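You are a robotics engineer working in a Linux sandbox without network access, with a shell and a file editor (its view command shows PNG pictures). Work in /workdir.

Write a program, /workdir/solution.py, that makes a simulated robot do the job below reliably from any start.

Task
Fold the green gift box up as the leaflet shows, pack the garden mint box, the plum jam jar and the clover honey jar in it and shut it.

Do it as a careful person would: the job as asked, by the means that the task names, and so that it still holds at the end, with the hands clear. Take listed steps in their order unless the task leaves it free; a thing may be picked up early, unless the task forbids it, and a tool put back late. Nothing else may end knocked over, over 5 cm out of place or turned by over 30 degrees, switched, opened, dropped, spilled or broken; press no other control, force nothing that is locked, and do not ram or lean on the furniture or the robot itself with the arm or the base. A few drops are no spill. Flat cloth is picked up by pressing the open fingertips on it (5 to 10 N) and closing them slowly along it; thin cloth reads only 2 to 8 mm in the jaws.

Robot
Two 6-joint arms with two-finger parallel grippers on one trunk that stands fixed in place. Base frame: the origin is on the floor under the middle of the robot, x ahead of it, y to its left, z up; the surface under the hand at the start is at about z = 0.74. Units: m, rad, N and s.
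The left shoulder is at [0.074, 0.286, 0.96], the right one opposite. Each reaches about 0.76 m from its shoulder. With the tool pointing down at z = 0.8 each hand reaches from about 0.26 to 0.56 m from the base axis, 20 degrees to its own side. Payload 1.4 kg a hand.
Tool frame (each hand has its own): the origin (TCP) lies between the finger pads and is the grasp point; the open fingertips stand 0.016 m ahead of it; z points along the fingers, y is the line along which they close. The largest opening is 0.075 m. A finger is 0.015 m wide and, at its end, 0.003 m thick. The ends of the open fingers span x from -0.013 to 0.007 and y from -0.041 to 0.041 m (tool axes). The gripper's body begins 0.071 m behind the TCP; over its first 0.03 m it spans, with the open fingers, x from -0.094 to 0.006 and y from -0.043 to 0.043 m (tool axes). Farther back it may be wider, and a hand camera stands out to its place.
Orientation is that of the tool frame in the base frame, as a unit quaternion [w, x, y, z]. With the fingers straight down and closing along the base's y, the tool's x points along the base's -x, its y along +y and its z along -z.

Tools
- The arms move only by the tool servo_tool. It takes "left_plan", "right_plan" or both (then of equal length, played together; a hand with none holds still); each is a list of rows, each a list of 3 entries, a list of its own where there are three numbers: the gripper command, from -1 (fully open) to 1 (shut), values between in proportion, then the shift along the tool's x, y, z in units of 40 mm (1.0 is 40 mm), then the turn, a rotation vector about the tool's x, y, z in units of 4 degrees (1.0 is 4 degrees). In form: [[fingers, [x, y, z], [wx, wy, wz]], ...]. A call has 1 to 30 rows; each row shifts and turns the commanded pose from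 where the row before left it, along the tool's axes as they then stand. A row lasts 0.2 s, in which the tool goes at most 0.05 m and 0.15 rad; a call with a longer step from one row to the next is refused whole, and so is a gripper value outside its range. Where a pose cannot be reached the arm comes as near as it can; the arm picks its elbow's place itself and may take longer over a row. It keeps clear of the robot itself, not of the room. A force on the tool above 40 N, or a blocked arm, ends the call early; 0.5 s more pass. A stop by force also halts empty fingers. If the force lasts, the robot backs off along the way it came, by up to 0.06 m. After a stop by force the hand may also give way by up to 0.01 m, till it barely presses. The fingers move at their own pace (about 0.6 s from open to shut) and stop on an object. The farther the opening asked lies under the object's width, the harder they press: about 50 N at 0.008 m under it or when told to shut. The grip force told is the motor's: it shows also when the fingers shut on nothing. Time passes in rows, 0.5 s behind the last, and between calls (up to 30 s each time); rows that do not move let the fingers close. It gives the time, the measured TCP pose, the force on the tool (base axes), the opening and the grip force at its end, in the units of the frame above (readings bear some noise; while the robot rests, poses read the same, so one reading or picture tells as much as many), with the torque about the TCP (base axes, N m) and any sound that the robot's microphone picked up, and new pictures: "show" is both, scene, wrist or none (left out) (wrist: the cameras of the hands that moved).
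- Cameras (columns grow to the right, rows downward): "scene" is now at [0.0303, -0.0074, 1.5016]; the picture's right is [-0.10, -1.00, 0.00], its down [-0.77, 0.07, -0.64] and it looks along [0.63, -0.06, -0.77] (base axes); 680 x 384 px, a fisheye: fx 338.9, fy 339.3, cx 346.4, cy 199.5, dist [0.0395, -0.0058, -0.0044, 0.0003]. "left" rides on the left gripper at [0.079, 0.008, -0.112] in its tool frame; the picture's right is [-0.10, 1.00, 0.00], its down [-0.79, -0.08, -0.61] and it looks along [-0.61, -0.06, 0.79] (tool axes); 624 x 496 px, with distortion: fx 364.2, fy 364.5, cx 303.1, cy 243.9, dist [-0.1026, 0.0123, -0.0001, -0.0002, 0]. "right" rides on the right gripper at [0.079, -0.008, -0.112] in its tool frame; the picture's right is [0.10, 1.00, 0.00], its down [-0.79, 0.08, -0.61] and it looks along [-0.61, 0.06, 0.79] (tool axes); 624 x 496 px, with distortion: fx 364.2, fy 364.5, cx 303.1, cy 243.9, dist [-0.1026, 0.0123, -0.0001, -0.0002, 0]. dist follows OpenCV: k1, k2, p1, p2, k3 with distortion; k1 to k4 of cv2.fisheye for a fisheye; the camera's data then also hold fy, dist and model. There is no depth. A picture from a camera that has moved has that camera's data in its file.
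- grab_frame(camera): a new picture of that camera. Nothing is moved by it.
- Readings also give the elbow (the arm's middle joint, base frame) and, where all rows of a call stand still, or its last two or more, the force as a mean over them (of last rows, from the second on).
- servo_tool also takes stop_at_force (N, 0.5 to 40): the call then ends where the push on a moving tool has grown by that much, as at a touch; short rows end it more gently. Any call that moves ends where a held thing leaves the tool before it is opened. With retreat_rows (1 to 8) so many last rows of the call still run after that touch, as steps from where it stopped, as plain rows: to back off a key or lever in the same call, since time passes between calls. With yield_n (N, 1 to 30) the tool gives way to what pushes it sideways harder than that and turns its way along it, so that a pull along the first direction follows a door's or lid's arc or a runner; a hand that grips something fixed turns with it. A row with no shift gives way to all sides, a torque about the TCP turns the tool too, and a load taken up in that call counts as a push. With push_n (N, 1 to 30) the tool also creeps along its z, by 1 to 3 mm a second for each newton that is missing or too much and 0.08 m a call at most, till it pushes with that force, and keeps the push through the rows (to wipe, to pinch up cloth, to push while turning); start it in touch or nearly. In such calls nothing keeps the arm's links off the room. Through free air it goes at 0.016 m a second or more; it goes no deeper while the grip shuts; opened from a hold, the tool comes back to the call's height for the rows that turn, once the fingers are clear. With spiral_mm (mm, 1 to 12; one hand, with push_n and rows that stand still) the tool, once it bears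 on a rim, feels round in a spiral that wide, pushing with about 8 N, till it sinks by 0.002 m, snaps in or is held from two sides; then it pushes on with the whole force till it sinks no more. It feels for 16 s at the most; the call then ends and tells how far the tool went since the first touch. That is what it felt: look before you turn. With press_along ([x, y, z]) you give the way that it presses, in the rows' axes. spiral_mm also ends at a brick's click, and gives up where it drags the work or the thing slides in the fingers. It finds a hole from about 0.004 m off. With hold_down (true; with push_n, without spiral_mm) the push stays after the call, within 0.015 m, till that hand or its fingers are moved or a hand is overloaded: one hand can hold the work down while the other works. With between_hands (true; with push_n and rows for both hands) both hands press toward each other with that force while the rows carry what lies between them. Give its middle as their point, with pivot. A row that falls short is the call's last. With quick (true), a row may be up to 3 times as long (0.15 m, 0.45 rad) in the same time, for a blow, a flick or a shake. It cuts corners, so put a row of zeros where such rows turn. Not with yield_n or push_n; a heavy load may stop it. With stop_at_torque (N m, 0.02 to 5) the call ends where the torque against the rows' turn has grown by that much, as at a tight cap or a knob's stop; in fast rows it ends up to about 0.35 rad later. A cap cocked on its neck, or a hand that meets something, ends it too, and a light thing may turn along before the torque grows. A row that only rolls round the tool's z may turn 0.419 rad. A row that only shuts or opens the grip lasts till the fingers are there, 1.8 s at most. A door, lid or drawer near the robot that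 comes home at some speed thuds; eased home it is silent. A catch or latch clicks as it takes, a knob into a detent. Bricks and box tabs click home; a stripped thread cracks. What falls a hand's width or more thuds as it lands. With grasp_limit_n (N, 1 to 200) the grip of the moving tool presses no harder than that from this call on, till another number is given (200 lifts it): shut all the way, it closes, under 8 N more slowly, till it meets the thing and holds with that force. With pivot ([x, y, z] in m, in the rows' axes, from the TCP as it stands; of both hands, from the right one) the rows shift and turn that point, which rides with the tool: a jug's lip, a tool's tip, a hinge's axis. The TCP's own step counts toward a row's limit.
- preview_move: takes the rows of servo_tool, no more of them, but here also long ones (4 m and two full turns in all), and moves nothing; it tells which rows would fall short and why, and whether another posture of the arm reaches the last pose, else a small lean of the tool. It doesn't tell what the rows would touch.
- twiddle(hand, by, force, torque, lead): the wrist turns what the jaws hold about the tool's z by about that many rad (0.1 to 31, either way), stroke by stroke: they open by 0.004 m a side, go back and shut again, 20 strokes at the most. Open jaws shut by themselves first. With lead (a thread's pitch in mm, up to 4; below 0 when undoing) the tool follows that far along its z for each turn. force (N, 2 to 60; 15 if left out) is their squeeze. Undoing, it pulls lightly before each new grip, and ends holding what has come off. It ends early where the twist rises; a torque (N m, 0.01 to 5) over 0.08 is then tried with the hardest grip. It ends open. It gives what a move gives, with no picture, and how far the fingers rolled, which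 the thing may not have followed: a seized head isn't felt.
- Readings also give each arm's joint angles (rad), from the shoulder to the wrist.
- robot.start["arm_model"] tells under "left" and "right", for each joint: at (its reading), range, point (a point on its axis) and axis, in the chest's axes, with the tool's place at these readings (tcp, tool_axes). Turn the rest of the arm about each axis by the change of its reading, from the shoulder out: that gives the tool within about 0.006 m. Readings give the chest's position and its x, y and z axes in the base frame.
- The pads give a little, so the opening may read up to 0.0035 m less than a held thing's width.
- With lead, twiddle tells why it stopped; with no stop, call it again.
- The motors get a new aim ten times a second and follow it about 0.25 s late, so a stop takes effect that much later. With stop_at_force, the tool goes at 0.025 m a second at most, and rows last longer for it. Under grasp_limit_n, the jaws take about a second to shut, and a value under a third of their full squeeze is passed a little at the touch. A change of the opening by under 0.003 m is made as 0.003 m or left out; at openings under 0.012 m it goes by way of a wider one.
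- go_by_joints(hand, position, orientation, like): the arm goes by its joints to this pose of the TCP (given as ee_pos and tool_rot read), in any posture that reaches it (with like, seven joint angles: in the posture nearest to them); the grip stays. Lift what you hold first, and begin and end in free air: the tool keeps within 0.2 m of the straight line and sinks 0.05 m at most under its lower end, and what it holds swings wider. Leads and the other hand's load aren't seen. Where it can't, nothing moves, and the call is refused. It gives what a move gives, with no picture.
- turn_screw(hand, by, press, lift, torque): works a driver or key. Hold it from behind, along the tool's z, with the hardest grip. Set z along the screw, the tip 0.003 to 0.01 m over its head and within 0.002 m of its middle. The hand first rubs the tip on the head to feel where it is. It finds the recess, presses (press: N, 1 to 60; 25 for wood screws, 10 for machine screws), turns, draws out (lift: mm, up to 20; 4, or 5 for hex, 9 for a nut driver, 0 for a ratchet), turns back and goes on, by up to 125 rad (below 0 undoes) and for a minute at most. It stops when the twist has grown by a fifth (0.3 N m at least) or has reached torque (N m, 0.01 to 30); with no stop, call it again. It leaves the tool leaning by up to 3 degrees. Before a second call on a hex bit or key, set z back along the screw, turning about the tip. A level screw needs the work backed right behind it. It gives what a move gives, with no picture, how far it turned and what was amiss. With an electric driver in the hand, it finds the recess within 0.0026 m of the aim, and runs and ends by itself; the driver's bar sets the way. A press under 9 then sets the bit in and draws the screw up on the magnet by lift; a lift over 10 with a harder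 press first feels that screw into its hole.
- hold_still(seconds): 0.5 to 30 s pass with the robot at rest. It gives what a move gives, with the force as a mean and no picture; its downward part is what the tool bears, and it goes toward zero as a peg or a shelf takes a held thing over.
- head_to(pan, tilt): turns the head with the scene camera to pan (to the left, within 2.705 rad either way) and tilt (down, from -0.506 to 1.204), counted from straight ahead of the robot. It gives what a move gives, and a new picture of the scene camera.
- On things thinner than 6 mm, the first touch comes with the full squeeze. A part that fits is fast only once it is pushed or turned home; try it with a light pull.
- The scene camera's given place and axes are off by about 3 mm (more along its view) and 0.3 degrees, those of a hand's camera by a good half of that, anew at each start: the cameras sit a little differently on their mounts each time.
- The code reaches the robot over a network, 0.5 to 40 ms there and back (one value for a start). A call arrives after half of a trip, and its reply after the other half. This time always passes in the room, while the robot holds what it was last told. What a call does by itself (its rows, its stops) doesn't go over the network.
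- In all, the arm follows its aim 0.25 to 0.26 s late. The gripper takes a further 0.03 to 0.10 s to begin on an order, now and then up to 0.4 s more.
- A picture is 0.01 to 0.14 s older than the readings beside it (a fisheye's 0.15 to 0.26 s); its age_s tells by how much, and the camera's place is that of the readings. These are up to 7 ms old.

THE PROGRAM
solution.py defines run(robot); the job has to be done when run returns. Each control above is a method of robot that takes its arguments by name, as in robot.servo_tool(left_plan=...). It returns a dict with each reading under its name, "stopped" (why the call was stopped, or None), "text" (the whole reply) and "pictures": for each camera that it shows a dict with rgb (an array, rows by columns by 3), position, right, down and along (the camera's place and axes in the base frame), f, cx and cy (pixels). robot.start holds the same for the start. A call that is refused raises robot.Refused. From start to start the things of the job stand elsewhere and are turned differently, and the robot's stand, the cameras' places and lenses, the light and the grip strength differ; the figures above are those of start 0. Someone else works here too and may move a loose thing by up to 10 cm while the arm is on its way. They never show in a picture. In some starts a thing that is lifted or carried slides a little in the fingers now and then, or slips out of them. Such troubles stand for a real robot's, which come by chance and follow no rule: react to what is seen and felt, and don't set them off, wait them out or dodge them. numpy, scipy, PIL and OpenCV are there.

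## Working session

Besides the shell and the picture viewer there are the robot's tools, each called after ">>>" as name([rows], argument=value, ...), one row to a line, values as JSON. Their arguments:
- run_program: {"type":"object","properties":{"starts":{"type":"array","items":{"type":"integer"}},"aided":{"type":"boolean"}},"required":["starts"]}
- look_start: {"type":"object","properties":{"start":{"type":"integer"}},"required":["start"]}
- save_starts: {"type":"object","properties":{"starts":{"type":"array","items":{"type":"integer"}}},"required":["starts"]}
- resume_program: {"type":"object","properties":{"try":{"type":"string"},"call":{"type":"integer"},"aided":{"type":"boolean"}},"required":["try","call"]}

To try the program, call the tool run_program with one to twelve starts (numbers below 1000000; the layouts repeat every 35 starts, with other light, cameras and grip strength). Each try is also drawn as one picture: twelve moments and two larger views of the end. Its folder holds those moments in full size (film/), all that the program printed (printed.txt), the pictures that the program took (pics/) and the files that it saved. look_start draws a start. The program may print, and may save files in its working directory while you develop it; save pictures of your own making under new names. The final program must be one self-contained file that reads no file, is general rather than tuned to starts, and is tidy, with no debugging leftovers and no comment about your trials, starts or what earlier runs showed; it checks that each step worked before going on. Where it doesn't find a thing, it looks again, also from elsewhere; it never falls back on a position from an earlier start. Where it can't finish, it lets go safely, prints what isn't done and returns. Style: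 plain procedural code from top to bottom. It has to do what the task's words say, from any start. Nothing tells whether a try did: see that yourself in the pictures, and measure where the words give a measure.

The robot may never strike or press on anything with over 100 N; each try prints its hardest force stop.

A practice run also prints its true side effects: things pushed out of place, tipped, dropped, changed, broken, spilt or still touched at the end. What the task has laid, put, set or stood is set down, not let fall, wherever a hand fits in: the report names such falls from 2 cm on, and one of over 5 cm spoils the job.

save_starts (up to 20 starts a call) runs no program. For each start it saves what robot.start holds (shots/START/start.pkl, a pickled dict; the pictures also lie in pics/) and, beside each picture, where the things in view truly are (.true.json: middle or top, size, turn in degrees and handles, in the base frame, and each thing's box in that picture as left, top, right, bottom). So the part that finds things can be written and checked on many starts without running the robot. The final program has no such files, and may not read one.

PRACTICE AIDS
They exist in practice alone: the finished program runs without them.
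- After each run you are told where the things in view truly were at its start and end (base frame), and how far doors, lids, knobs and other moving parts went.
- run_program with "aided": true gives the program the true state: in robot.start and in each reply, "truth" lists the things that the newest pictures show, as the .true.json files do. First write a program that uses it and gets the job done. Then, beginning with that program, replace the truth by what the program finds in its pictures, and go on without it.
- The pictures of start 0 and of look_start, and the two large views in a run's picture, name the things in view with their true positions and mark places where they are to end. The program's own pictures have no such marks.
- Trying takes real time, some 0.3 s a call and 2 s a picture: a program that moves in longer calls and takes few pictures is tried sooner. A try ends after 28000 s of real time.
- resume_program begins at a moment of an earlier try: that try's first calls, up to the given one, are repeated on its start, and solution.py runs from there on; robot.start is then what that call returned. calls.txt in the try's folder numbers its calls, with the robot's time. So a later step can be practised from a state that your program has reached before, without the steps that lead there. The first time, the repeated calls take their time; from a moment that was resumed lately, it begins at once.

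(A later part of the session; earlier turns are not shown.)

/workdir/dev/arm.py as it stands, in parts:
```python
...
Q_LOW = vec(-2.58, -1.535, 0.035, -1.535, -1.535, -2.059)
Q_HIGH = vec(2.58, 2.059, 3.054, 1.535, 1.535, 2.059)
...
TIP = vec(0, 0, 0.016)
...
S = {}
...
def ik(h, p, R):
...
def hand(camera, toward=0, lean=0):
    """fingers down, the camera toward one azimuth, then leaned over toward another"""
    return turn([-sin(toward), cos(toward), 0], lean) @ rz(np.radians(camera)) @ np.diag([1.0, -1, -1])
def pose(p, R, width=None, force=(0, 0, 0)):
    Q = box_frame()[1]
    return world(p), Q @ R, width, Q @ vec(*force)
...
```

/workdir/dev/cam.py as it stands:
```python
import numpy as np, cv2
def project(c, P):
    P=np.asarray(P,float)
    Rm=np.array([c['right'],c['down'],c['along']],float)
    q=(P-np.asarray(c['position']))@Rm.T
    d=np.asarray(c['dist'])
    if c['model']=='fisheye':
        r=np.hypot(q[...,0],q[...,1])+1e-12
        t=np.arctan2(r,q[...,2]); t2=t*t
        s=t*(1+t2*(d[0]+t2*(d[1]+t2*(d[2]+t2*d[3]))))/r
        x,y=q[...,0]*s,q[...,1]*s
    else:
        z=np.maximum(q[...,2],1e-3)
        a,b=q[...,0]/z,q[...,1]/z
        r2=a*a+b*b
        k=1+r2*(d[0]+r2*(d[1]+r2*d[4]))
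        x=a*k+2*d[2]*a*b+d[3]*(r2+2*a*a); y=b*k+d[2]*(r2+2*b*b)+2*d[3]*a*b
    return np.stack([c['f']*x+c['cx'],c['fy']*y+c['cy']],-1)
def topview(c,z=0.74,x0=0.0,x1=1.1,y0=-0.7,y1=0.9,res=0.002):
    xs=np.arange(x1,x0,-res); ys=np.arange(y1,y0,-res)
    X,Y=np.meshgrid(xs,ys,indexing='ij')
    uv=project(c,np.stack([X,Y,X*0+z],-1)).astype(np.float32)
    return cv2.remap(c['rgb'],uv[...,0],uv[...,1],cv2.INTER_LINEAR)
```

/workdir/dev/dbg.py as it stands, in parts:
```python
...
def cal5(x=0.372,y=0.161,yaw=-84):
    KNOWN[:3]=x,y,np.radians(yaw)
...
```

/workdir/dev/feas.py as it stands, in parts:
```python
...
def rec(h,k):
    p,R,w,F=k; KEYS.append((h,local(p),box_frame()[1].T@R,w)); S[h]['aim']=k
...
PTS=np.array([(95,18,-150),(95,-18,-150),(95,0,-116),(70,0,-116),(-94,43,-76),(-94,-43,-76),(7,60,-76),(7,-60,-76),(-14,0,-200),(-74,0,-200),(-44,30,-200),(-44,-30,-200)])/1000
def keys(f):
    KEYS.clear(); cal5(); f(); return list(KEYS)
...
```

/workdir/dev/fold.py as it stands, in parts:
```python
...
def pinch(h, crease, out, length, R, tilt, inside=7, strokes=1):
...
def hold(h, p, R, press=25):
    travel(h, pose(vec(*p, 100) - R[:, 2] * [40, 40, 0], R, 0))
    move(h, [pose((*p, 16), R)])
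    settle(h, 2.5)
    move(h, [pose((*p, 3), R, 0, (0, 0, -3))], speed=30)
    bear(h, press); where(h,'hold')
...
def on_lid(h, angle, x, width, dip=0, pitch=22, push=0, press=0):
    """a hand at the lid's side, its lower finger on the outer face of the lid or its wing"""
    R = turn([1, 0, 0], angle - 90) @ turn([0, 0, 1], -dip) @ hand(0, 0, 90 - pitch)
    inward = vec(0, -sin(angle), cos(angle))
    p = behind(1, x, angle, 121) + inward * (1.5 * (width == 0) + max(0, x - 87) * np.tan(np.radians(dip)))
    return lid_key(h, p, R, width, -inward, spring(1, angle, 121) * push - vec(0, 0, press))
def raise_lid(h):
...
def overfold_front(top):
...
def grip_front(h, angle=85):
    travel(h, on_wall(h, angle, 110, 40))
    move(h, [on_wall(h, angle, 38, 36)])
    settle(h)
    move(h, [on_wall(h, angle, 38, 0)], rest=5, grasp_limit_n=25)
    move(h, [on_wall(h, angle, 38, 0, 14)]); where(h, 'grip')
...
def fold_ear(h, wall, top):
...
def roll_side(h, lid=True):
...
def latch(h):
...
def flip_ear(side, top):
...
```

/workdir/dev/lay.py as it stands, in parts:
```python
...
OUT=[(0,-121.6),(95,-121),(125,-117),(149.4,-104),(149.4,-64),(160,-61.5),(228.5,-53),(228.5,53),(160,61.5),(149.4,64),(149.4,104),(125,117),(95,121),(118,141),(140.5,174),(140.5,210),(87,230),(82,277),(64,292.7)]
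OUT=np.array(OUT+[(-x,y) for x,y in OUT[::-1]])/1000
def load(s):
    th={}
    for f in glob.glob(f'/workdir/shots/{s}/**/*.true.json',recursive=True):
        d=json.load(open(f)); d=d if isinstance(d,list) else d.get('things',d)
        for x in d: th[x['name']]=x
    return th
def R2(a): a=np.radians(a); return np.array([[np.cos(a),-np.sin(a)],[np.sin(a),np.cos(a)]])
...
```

View /workdir/dev/t.jpg

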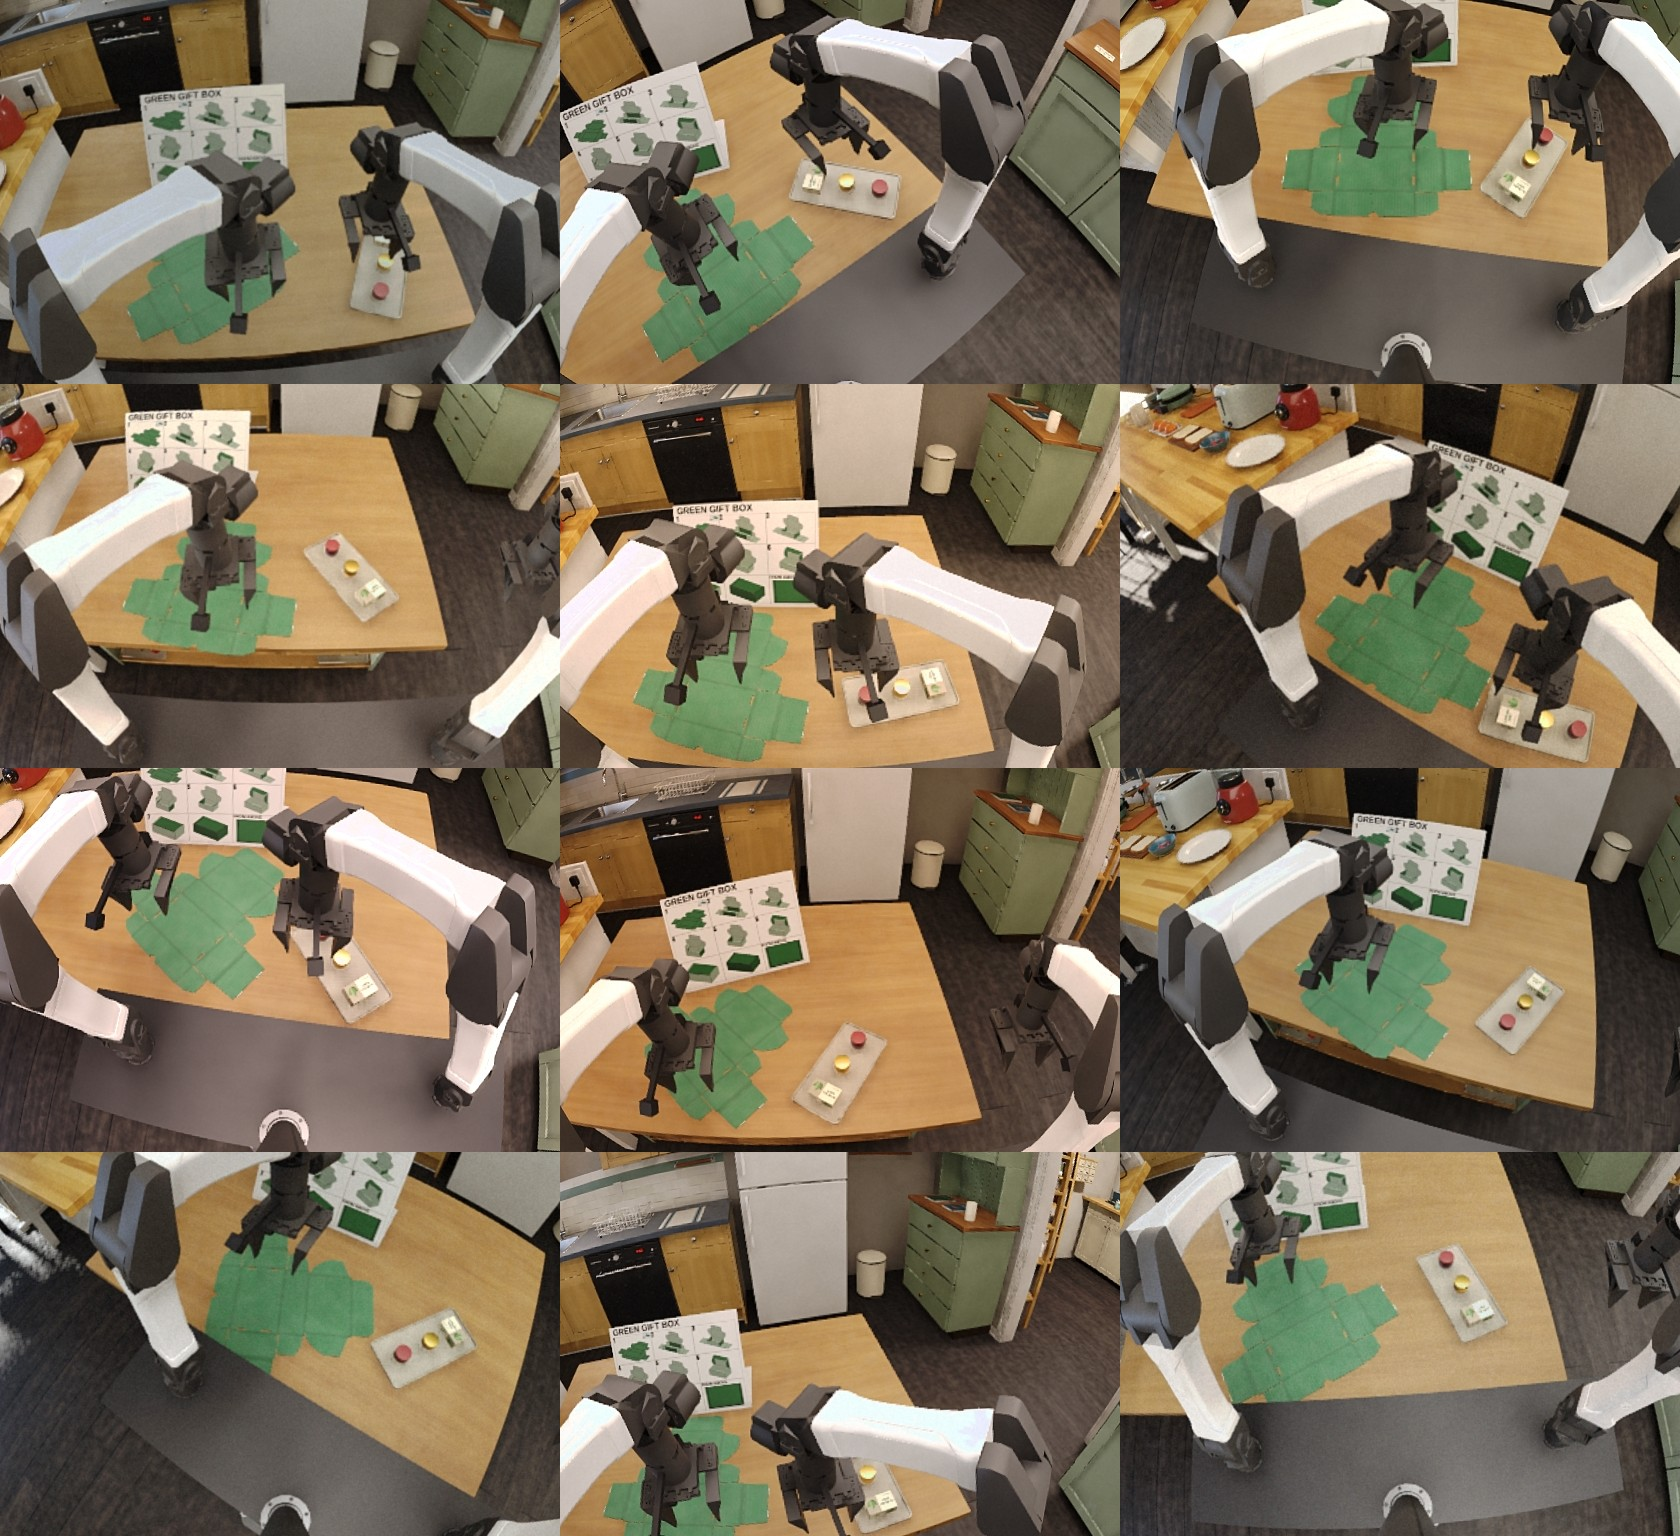

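```bash
cd /workdir/dev; cat > t1.py <<'E'
import pickle,cv2,numpy as np
from cam import *
from lay import load,OUT,R2
ims=[]
for s in range(35):
    d=pickle.load(open(f'/workdir/shots/{s}/start.pkl','rb'))
    k=0.002
    im=topview(d['pictures']['scene'],x0=0.1,x1=0.95,y0=-0.55,y1=0.7,res=k)
    r,g,b=np.log(im.astype(np.float32)+8).transpose(2,0,1)
    wood=(r-b>0.28)&(g-r<-0.07); green=g-r>0.15
    X=np.arange(0.95,0.1,-k); Y=np.arange(0.7,-0.55,-k)
    lum=g; ref=np.median(lum[wood]); top=wood&(lum>ref-0.35)
    rows=top[:,(Y<0.3)&(Y>-0.3)].mean(1)
    i=np.searchsorted(-X,-0.45)
    while rows[i]>0.1: i+=1
    xe=X[i]
    cols=top[(X>xe+.03)&(X<xe+.4)].mean(0); j=np.searchsorted(-Y,0.1)
    while j<len(Y)-1 and cols[j]>0.05: j+=1
    white=(np.abs(r-b)<0.2)&(g>ref+0.1)
    th=load(s); B=th['green gift box']; T=th['preserves tray']
    C=(np.array([[-1,-1],[1,-1],[1,1],[-1,1]])*[.065,.135])@R2(T['yaw']).T+T['centre'][:2]
    it=[(n[0],th[n]['centre'][:2]) for n in ('garden mint box','plum jam jar','clover honey jar') if n in th]
    near=max(it,key=lambda t:t[1][1])
    print(s,'edge %.2f right %.2f'%(xe,Y[j]),'box',B['centre'][:2],B['yaw'],'tray',T['centre'][:2],T['yaw'],'leftmost corner',C[C[:,1].argmax()].round(2),'item',near)
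E
python3 t1.py
```

```text
0 edge 0.22 right -0.51 box [0.42, 0.139] -61.0 tray [0.412, -0.294] -112.0 leftmost corner [ 0.31 -0.18] item ('p', [0.334, -0.261])
1 edge 0.19 right -0.51 box [0.317, 0.13] -52.0 tray [0.302, -0.298] 156.0 leftmost corner [ 0.3  -0.15] item ('p', [0.336, -0.221])
2 edge 0.22 right -0.46 box [0.393, 0.149] -61.0 tray [0.425, -0.251] 177.0 leftmost corner [ 0.37 -0.11] item ('p', [0.43, -0.166])
3 edge 0.22 right -0.55 box [0.369, 0.101] -59.0 tray [0.449, -0.338] 63.0 leftmost corner [ 0.36 -0.22] item ('g', [0.377, -0.301])
4 edge 0.19 right -0.52 box [0.315, 0.091] -86.0 tray [0.361, -0.294] -49.0 leftmost corner [ 0.42 -0.16] item ('g', [0.422, -0.241])
5 edge 0.19 right -0.46 box [0.359, 0.138] -82.0 tray [0.43, -0.233] 62.0 leftmost corner [ 0.34 -0.11] item ('g', [0.359, -0.195])Traceback (most recent call last):
  File "/workdir/dev/t1.py", line 20, in <module>
    th=load(s); B=th['green gift box']; T=th['preserves tray']
                                          ~~^^^^^^^^^^^^^^^^^^
KeyError: 'preserves tray'
```

```bash
cd /workdir/dev; sed -i "s/T=th\['preserves tray'\]/T=th.get('preserves tray')\n    if T is None: print(s,'edge %.2f'%xe,B['centre'],B['yaw'],[(n,th[n]['centre']) for n in th if 'gift' not in n]); continue/" t1.py; sed -i "s/near=max(it,key=lambda t:t\[1\]\[1\])/near=max(it,key=lambda t:t[1][1]) if it else 0/" t1.py; python3 t1.py | tail -29
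```

```text
6 edge 0.28 [0.434, 0.213, 0.741] -98.0 [('garden mint box', [0.465, -0.213, 0.758]), ('plum jam jar', [0.604, -0.121, 0.764]), ('clover honey jar', [0.534, -0.167, 0.764])]
7 edge 0.19 right -0.47 box [0.343, 0.3] -101.0 tray [0.36, -0.156] -172.0 leftmost corner [ 0.41 -0.01] item ('p', [0.348, -0.072])
8 edge 0.27 [0.39, 0.111, 0.741] -69.0 [('garden mint box', [0.49, -0.223, 0.758]), ('plum jam jar', [0.653, -0.253, 0.764]), ('clover honey jar', [0.571, -0.238, 0.764])]
9 edge 0.19 right -0.13 box [0.368, 0.17] -68.0 tray [0.35, -0.159] 74.0 leftmost corner [ 0.24 -0.06] item ('g', [0.272, -0.137])
10 edge 0.22 [0.368, 0.242, 0.741] -123.0 [('garden mint box', [0.388, -0.236, 0.758]), ('plum jam jar', [0.508, -0.121, 0.764]), ('clover honey jar', [0.448, -0.178, 0.764])]
11 edge 0.32 [0.469, 0.144, 0.741] -67.0 [('garden mint box', [0.528, -0.181, 0.758]), ('plum jam jar', [0.686, -0.233, 0.764]), ('clover honey jar', [0.607, -0.207, 0.764])]
12 edge 0.19 right -0.11 box [0.379, 0.175] -124.0 tray [0.353, -0.164] 94.0 leftmost corner [ 0.48 -0.09] item ('p', [0.438, -0.158])
13 edge 0.22 right -0.55 box [0.395, 0.108] -126.0 tray [0.532, -0.306] -21.0 leftmost corner [ 0.52 -0.16] item ('g', [0.561, -0.23])
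14 edge 0.27 [0.443, 0.171, 0.741] -108.0 [('garden mint box', [0.589, -0.325, 0.758]), ('plum jam jar', [0.6, -0.16, 0.764]), ('clover honey jar', [0.594, -0.243, 0.764])]
15 edge 0.19 right -0.36 box [0.328, 0.26] -89.0 tray [0.327, -0.123] 11.0 leftmost corner [0.37 0.02] item ('g', [0.312, -0.044])
16 edge 0.42 right -0.39 box [0.419, 0.084] -104.0 tray [0.437, -0.252] 115.0 leftmost corner [ 0.53 -0.14] item ('p', [0.514, -0.216])
17 edge 0.22 [0.36, 0.221, 0.741] -83.0 [('garden mint box', [0.593, -0.155, 0.758]), ('plum jam jar', [0.466, -0.263, 0.764]), ('clover honey jar', [0.529, -0.209, 0.764])]
18 edge 0.22 [0.382, 0.179, 0.741] -50.0 [('garden mint box', [0.364, -0.166, 0.758]), ('plum jam jar', [0.517, -0.229, 0.764]), ('clover honey jar', [0.441, -0.197, 0.764])]
19 edge 0.22 right -0.55 box [0.43, 0.09] -69.0 tray [0.356, -0.345] -21.0 leftmost corner [ 0.34 -0.2 ] item ('g', [0.386, -0.27])
20 edge 0.22 right -0.46 box [0.406, 0.081] -40.0 tray [0.389, -0.225] -68.0 leftmost corner [ 0.49 -0.11] item ('g', [0.464, -0.195])
21 edge 0.26 right -0.51 box [0.422, 0.102] -49.0 tray [0.496, -0.274] -56.0 leftmost corner [ 0.57 -0.14] item ('g', [0.563, -0.229])
22 edge 0.19 right -0.35 box [0.391, 0.318] -124.0 tray [0.341, -0.078] 128.0 leftmost corner [0.41 0.06] item ('p', [0.409, -0.026])
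23 edge 0.27 right -0.46 box [0.443, 0.162] -110.0 tray [0.459, -0.201] 71.0 leftmost corner [ 0.35 -0.1 ] item ('g', [0.382, -0.175])
24 edge 0.22 [0.354, 0.13, 0.741] -102.0 [('garden mint box', [0.553, -0.182, 0.758]), ('plum jam jar', [0.389, -0.204, 0.764]), ('clover honey jar', [0.471, -0.193, 0.764])]
25 edge 0.32 [0.469, 0.09, 0.741] -106.0 [('garden mint box', [0.591, -0.337, 0.758]), ('plum jam jar', [0.453, -0.245, 0.764]), ('clover honey jar', [0.522, -0.291, 0.764])]
26 edge 0.27 right -0.35 box [0.489, 0.353] -135.0 tray [0.439, -0.032] 56.0 leftmost corner [0.36 0.1 ] item ('g', [0.372, 0.013])
27 edge 0.22 [0.443, 0.182, 0.741] -52.0 [('garden mint box', [0.504, -0.175, 0.758]), ('plum jam jar', [0.365, -0.084, 0.764]), ('clover honey jar', [0.435, -0.13, 0.764])]
28 edge 0.32 right -0.36 box [0.466, 0.299] -109.0 tray [0.427, -0.127] 167.0 leftmost corner [0.39 0.02] item ('p', [0.446, -0.044])
29 edge 0.32 right -0.22 box [0.492, 0.094] -66.0 tray [0.47, -0.255] -75.0 leftmost corner [ 0.58 -0.16] item ('g', [0.549, -0.234])
30 edge 0.32 [0.456, 0.274, 0.741] -108.0 [('garden mint box', [0.626, -0.175, 0.758]), ('plum jam jar', [0.479, -0.097, 0.764]), ('clover honey jar', [0.553, -0.136, 0.764])]
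31 edge 0.22 right -0.46 box [0.357, 0.109] -76.0 tray [0.482, -0.202] 118.0 leftmost corner [ 0.57 -0.08] item ('p', [0.557, -0.161])
32 edge 0.19 [0.348, 0.337, 0.741] -153.0 [('garden mint box', [0.532, -0.131, 0.758]), ('plum jam jar', [0.393, -0.039, 0.764]), ('clover honey jar', [0.462, -0.085, 0.764])]
33 edge 0.27 right -0.13 box [0.472, 0.288] -99.0 tray [0.436, -0.192] 94.0 leftmost corner [ 0.57 -0.12] item ('p', [0.521, -0.187])
34 edge 0.19 [0.336, 0.217, 0.741] -63.0 [('garden mint box', [0.375, -0.201, 0.758]), ('plum jam jar', [0.531, -0.144, 0.764]), ('clover honey jar', [0.453, -0.172, 0.764])]
```

```bash
cd /workdir/dev; cat > t2.py <<'E'
import pickle,cv2,numpy as np
from cam import *
from lay import load,OUT,R2
ims=[]
for s in (4,1,5,7,9,12,15,22,32,34,2,3,31,24,17):
    d=pickle.load(open(f'/workdir/shots/{s}/start.pkl','rb'))
    k=0.002
    im=topview(d['pictures']['scene'],x0=0.5,x1=0.95,y0=-0.2,y1=0.55,res=k)[:,:,::-1].copy()
    for x in (0.6,0.65,0.7,0.75): cv2.line(im,(0,int((0.95-x)/k)),(375,int((0.95-x)/k)),(255,0,255) if x==0.7 else (255,255,0))
    for y in (0,.2,.4): cv2.line(im,(int((.55-y)/k),0),(int((.55-y)/k),225),(0,0,255))
    cv2.putText(im,str(s),(4,18),0,0.6,(0,255,255),2); ims.append(im)
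cv2.imwrite('t.jpg',np.vstack([np.hstack(ims[i:i+5]) for i in range(0,15,5)]),[1,92])
E
python3 t2.py
```

```text
(no output)
```

View /workdir/dev/t.jpg

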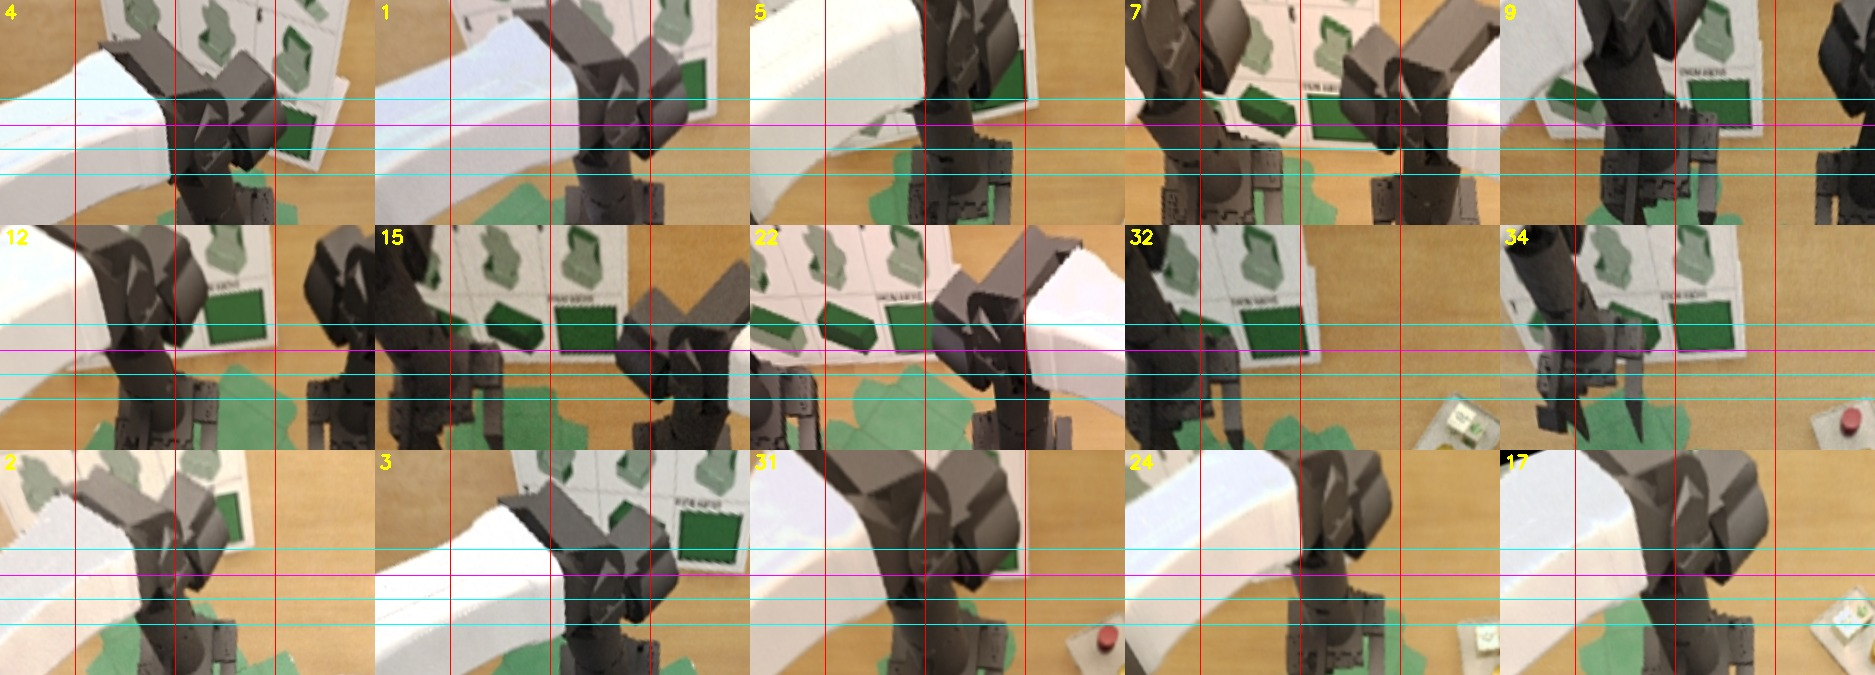

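```bash
cd /workdir/dev; cat > f2.py <<'E'
from feas import *
import feas
def worst2(K,high):
    m=(9,'')
    for h,p,R,w in K:
        if p[2]>75 and not high: continue
        pw,Rw,_,_=pose(p,R); q,mm=ik(h,pw-Rw@TIP,Rw); W=pw+PTS@Rw.T
        lim=np.minimum(q-Q_LOW,Q_HIGH-q); j=lim.argmin()
        if q[2]<0.75: c=((mm if mm<0 else q[2]-0.65)*1,h[0]+'D'); m=min(m,c)
        m=min(m,(lim[j],h[0]+str(j+1)))
        b=min((W[:,0]+np.clip(abs(W[:,1])-.25,0,.1)*.6).min()-0.19,pw[0]-0.245)
        m=min(m,(b*4+0.06,h[0]+'B'))
    return m
def tab(name,f,offs=(-75,-65,-55,-45),xs=(.35,.38,.41),ys=(.17,.21,.25,.29,.33),high=False):
    K=keys(f); K=K[::max(1,len(K)//25)]; print(name,' offsets',offs)
    for y in ys:
        s=''
        for o in offs:
            for x in xs:
                cal5(x,y,np.degrees(np.arctan2(y-.3,x-.06))+o); m,why=worst2(K,high)
                s+='   .  ' if m>0.12 else '%s%+3.0f '%(why,np.degrees(m))
            s+='|'
        print(' %.2f'%y,s)
if __name__=='__main__':
  for n,f,*a in [('R inner',lambda:pinch('left',(168.2,0),0,60.3,hand(-90,-90,6),55,5)),('front',lambda:pinch('left',(-35,-59),-90,62.6,hand(180),48,5)),('L inner',lambda:pinch('left',(-168.2,0),180,60.3,hand(-90,-90,20),55,5)),
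   ('L wing',lambda:pinch('left',(-87.1,190),180,53.4,hand(-90,-90,30),50,5)),('R back ear',lambda:(pinch('left',(94.9,86),0,54.5,hand(-90,-90,10),58,5),flip_ear(1,148))),('L back ear',lambda:(pinch('left',(-94.9,86),180,54.5,hand(-90,-90,20),58,5),flip_ear(-1,148))),
   ('R hold',lambda:hold('right',(82,16),hand(0,-20,39),28)),('overfold',lambda:(S['right'].update(aim=pose((0,0,200),hand(0))),overfold_front(156))),('R ear',lambda:(grip_front('left',88),fold_ear('right',-1,142))),('L ear',lambda:(grip_front('right',88),fold_ear('left',-1,142))),
   ('R hold2',lambda:hold('right',(-15,32),hand(0,-30,30),14)),('L lid',lambda:(raise_lid('left'),rec('left',on_lid('left',94,78,0))),1),('R roll',lambda:(roll_side('right',False),latch('right')),1)]: tab(n,f,high=bool(a),ys=(.17,.23,.28,.33))
E
python3 f2.py
```

```text
R inner  offsets (-75, -65, -55, -45)
 0.17    .     .     .  |   .     .  lD +0 |   .  lD +5 lD-14 |   .  lD -4 lD-39 |
 0.23    .     .     .  |   .     .     .  |   .     .  lD -8 |   .  lD +4 lD-23 |
 0.28    .     .     .  |   .     .     .  |   .     .  lD +0 |   .     .  lD-13 |
 0.33    .     .     .  |   .     .     .  |   .     .  lD -1 |   .     .  lD-15 |
front  offsets (-75, -65, -55, -45)
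 0.17 l4 +5 l4 -1 l4 -8 |lB +4 l4 +1 l4 -6 |lB +3 l4 +4 l4 -2 |lB +3    .  l4 +3 |
 0.23 lB +6 l4 +3 l4 -3 |lB +3 l4 +5 l4 -1 |lB +3    .  l4 +2 |lB +5    .  l4 +6 |
 0.28 lB +5 l4 +5 l4 -2 |lB +5 l4 +6 l4 +0 |lB +5    .  l4 +3 |lB +6    .     .  |
 0.33 lB +5 l4 +4 l4 -2 |lB +5 l4 +6 l4 -0 |lB +6    .  l4 +3 |   .     .     .  |
L inner  offsets (-75, -65, -55, -45)
 0.17    .     .     .  |   .     .     .  |lB +4    .     .  |lB -1 lB +4    .  |
 0.23    .     .     .  |   .     .     .  |lB +4    .     .  |lB -1 lB +5    .  |
 0.28    .     .     .  |lB +5    .     .  |lB -0 lB +7    .  |lB -4 lB +3    .  |
 0.33 lB +6    .     .  |lB -0    .     .  |lB -4 lB +3    .  |lB -8 lB -1 lB +6 |
L wing  offsets (-75, -65, -55, -45)
 0.17    .     .     .  |   .     .     .  |   .     .     .  |   .     .     .  |
 0.23    .     .     .  |   .     .     .  |   .     .     .  |   .     .     .  |
 0.28    .     .     .  |   .     .     .  |   .     .     .  |   .     .     .  |
 0.33    .     .     .  |   .     .     .  |   .     .     .  |   .     .     .  |
R back ear  offsets (-75, -65, -55, -45)
 0.17    .     .     .  |   .     .  lD -2 |   .  lD -4 lD-23 |lD-13 lD-31 lD-67 |
 0.23    .     .     .  |   .     .     .  |l4 +6    .  lD -4 |l4 +1 lD -9 lD-45 |
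 0.28    .     .     .  |   .     .     .  |l4 +4    .  lD-11 |l4 -1 l4 -3 lD-37 |
 0.33    .     .     .  |   .     .     .  |l4 +4    .  lD-13 |l4 -1 l4 -3 lD-38 |
L back ear  offsets (-75, -65, -55, -45)
 0.17    .     .     .  |   .     .     .  |   .     .     .  |   .     .  l4 +6 |
 0.23    .     .     .  |   .     .     .  |   .     .     .  |   .     .     .  |
 0.28    .     .     .  |   .     .     .  |   .     .     .  |   .     .     .  |
 0.33    .     .     .  |   .     .     .  |   .     .     .  |lB +6    .     .  |
R hold  offsets (-75, -65, -55, -45)
 0.17    .     .     .  |   .     .     .  |   .     .     .  |   .     .     .  |
 0.23    .     .     .  |   .     .     .  |   .     .     .  |   .     .  rD -5 |
 0.28    .     .     .  |   .     .  rD-20 |rD +3 rD-10 rD-41 |rD-25 rD-57 rD-91 |
 0.33 rD-12 rD-19 rD-44 |rD-32 rD-57 rD-85 |rD-77 rD-104 rD-134 |rD-129 rD-159 rD-191 |
overfold  offsets (-75, -65, -55, -45)
 0.17    .     .     .  |lB +5    .     .  |lB +4    .     .  |lB +5    .     .  |
 0.23    .     .     .  |lB +4    .     .  |lB +5    .     .  |lB +4    .     .  |
 0.28    .     .     .  |lB +6    .     .  |l3 +6    .     .  |l3 +5    .     .  |
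 0.33    .     .     .  |   .     .     .  |l3 +6    .     .  |l3 +5    .     .  |
R ear  offsets (-75, -65, -55, -45)
 0.17 rB -2 rB +6    .  |rB +5    .     .  |   .     .     .  |lB +5    .     .  |
 0.23 rB +5    .     .  |   .     .     .  |   .     .     .  |lB +4 rD +5 rD-16 |
 0.28    .     .     .  |   .     .  rD-21 |rD +1 rD-18 rD-48 |rD-36 rD-71 rD-108 |
 0.33 rD -8 rD-17 rD-42 |rD-34 rD-59 rD-88 |rD-86 rD-115 rD-146 |rD-150 rD-181 rD-216 |
L ear  offsets (-75, -65, -55, -45)
 0.17 l6 -0 l6 +5    .  |lB +6    .     .  |lB +1    .     .  |lB -4 lB +1 lB +6 |
 0.23 l6 -4 l6 +2    .  |lB +1    .     .  |lB -3 lB +3    .  |lB -9 lB -3 rD -1 |
 0.28 l6 -6 l6 +1 rD +5 |lB -3 lB +4 rD-17 |lB -9 rD-20 rD-27 |lB-15 rD-33 rD-64 |
 0.33 l6 -6 rD-26 rD-49 |rD-28 rD-50 rD-75 |rD-59 rD-84 rD-111 |rD-98 rD-125 rD-154 |
R hold2  offsets (-75, -65, -55, -45)
 0.17    .     .  rD +4 |   .     .  rD +3 |   .     .  rD +1 |   .     .  rD -5 |
 0.23 rD -4 rD-24 rD-47 |rD -5 rD-26 rD-50 |rD -8 rD-31 rD-55 |rD-14 rD-38 rD-64 |
 0.28 rD-66 rD-87 rD-111 |rD-69 rD-91 rD-115 |rD-75 rD-98 rD-123 |rD-84 rD-108 rD-134 |
 0.33 rD-137 rD-158 rD-182 |rD-142 rD-164 rD-189 |rD-151 rD-174 rD-199 |rD-163 rD-186 rD-212 |
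L lid  offsets (-75, -65, -55, -45)
 0.17 l4-39 lD-43 lD-74 |l4-13 l4-16 l4-22 |l6 +6    .     .  |   .     .     .  |
 0.23 l4-33 l4-43 lD-56 |l6-15 l4-14 l4-18 |l6 -1 l4 +7    .  |   .     .     .  |
 0.28 l4-30 l4-39 lD-49 |l6-16 l4-13 l4-17 |l6 -3 l4 +6    .  |   .     .     .  |
 0.33 l4-30 l4-39 lD-49 |l6-16 l4-13 l4-17 |l6 -3 l4 +6    .  |   .     .     .  |
R roll  offsets (-75, -65, -55, -45)
 0.17 rB -0    .     .  |rB +6    .     .  |   .     .     .  |   .     .     .  |
 0.23 rB +6    .     .  |   .     .     .  |   .     .     .  |   .     .  rD -4 |
 0.28    .     .     .  |   .     .     .  |   .     .  rD-20 |rD-19 rD-60 rD-102 |
 0.33 rD -2 rD -9 rD-22 |rD +1 rD-15 rD-27 |rD-53 rD-85 rD-119 |rD-151 rD-186 rD-224 |
```

```bash
cd /workdir/dev; cat > t2.py <<'E'
import pickle,cv2,numpy as np,json,glob
from lay import load
ims=[];sc=[]
for s in range(35):
    d=pickle.load(open(f'/workdir/shots/{s}/start.pkl','rb'))
    for cam,L,r,n in(('right',ims,1.25,236),('scene',sc,1.2,157)):
        f=glob.glob(f'/workdir/shots/{s}/pics/*{cam}*.true.json')[0]; T=json.load(open(f)); T=T if isinstance(T,list) else T['things']
        B=np.array([t['box'] for t in T if 'jar' in t['name'] or 'mint' in t['name']])
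        if len(B)<3: continue
        lo,hi=B[:,:2].min(0),B[:,2:].max(0); c=(lo+hi)/2; w=(hi-lo).max()*r
        M=np.array([[n/w,0,n/2-c[0]*n/w],[0,n/w,n/2-c[1]*n/w]])
        im=cv2.warpAffine(d['pictures'][cam]['rgb'][:,:,::-1],M,(n,n),flags=cv2.INTER_CUBIC); cv2.putText(im,str(s),(4,18),0,0.6,(0,255,255),2); L.append(im)
print(len(ims),len(sc))
ims+=[ims[0]*0]*16; sc+=[sc[0]*0]*24
A=np.vstack([np.hstack(ims[i:i+8]) for i in (0,8)]);B=np.vstack([np.hstack(sc[i:i+12]) for i in (0,12)])
cv2.imwrite('t.jpg',np.vstack([A[:,:1884],B]),[1,92])
E
python3 t2.py
```

```text
Traceback (most recent call last):
  File "/workdir/dev/t2.py", line 8, in <module>
    B=np.array([t['box'] for t in T if 'jar' in t['name'] or 'mint' in t['name']])
                ~^^^^^^^
KeyError: 'box'
```

View /workdir/dev/t.jpg

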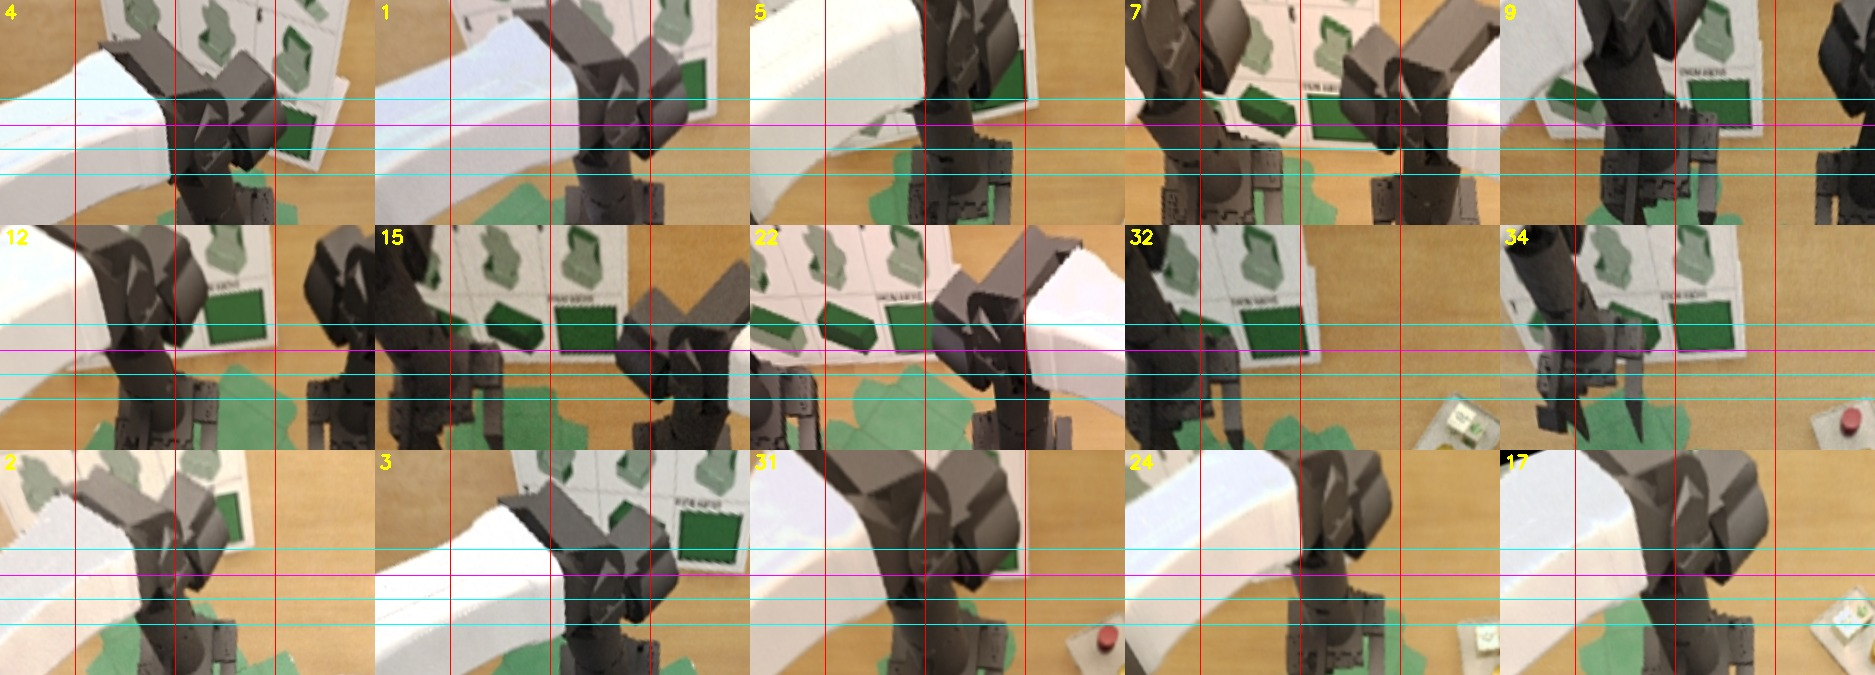

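```bash
cd /workdir/dev; sed -i "s/for t in T if 'jar' in t\['name'\] or 'mint' in t\['name'\]/for t in T if 'box' in t and ('jar' in t['name'] or 'mint' in t['name'])/" t2.py; python3 t2.py && echo ok
```

```text
25 32
ok
```

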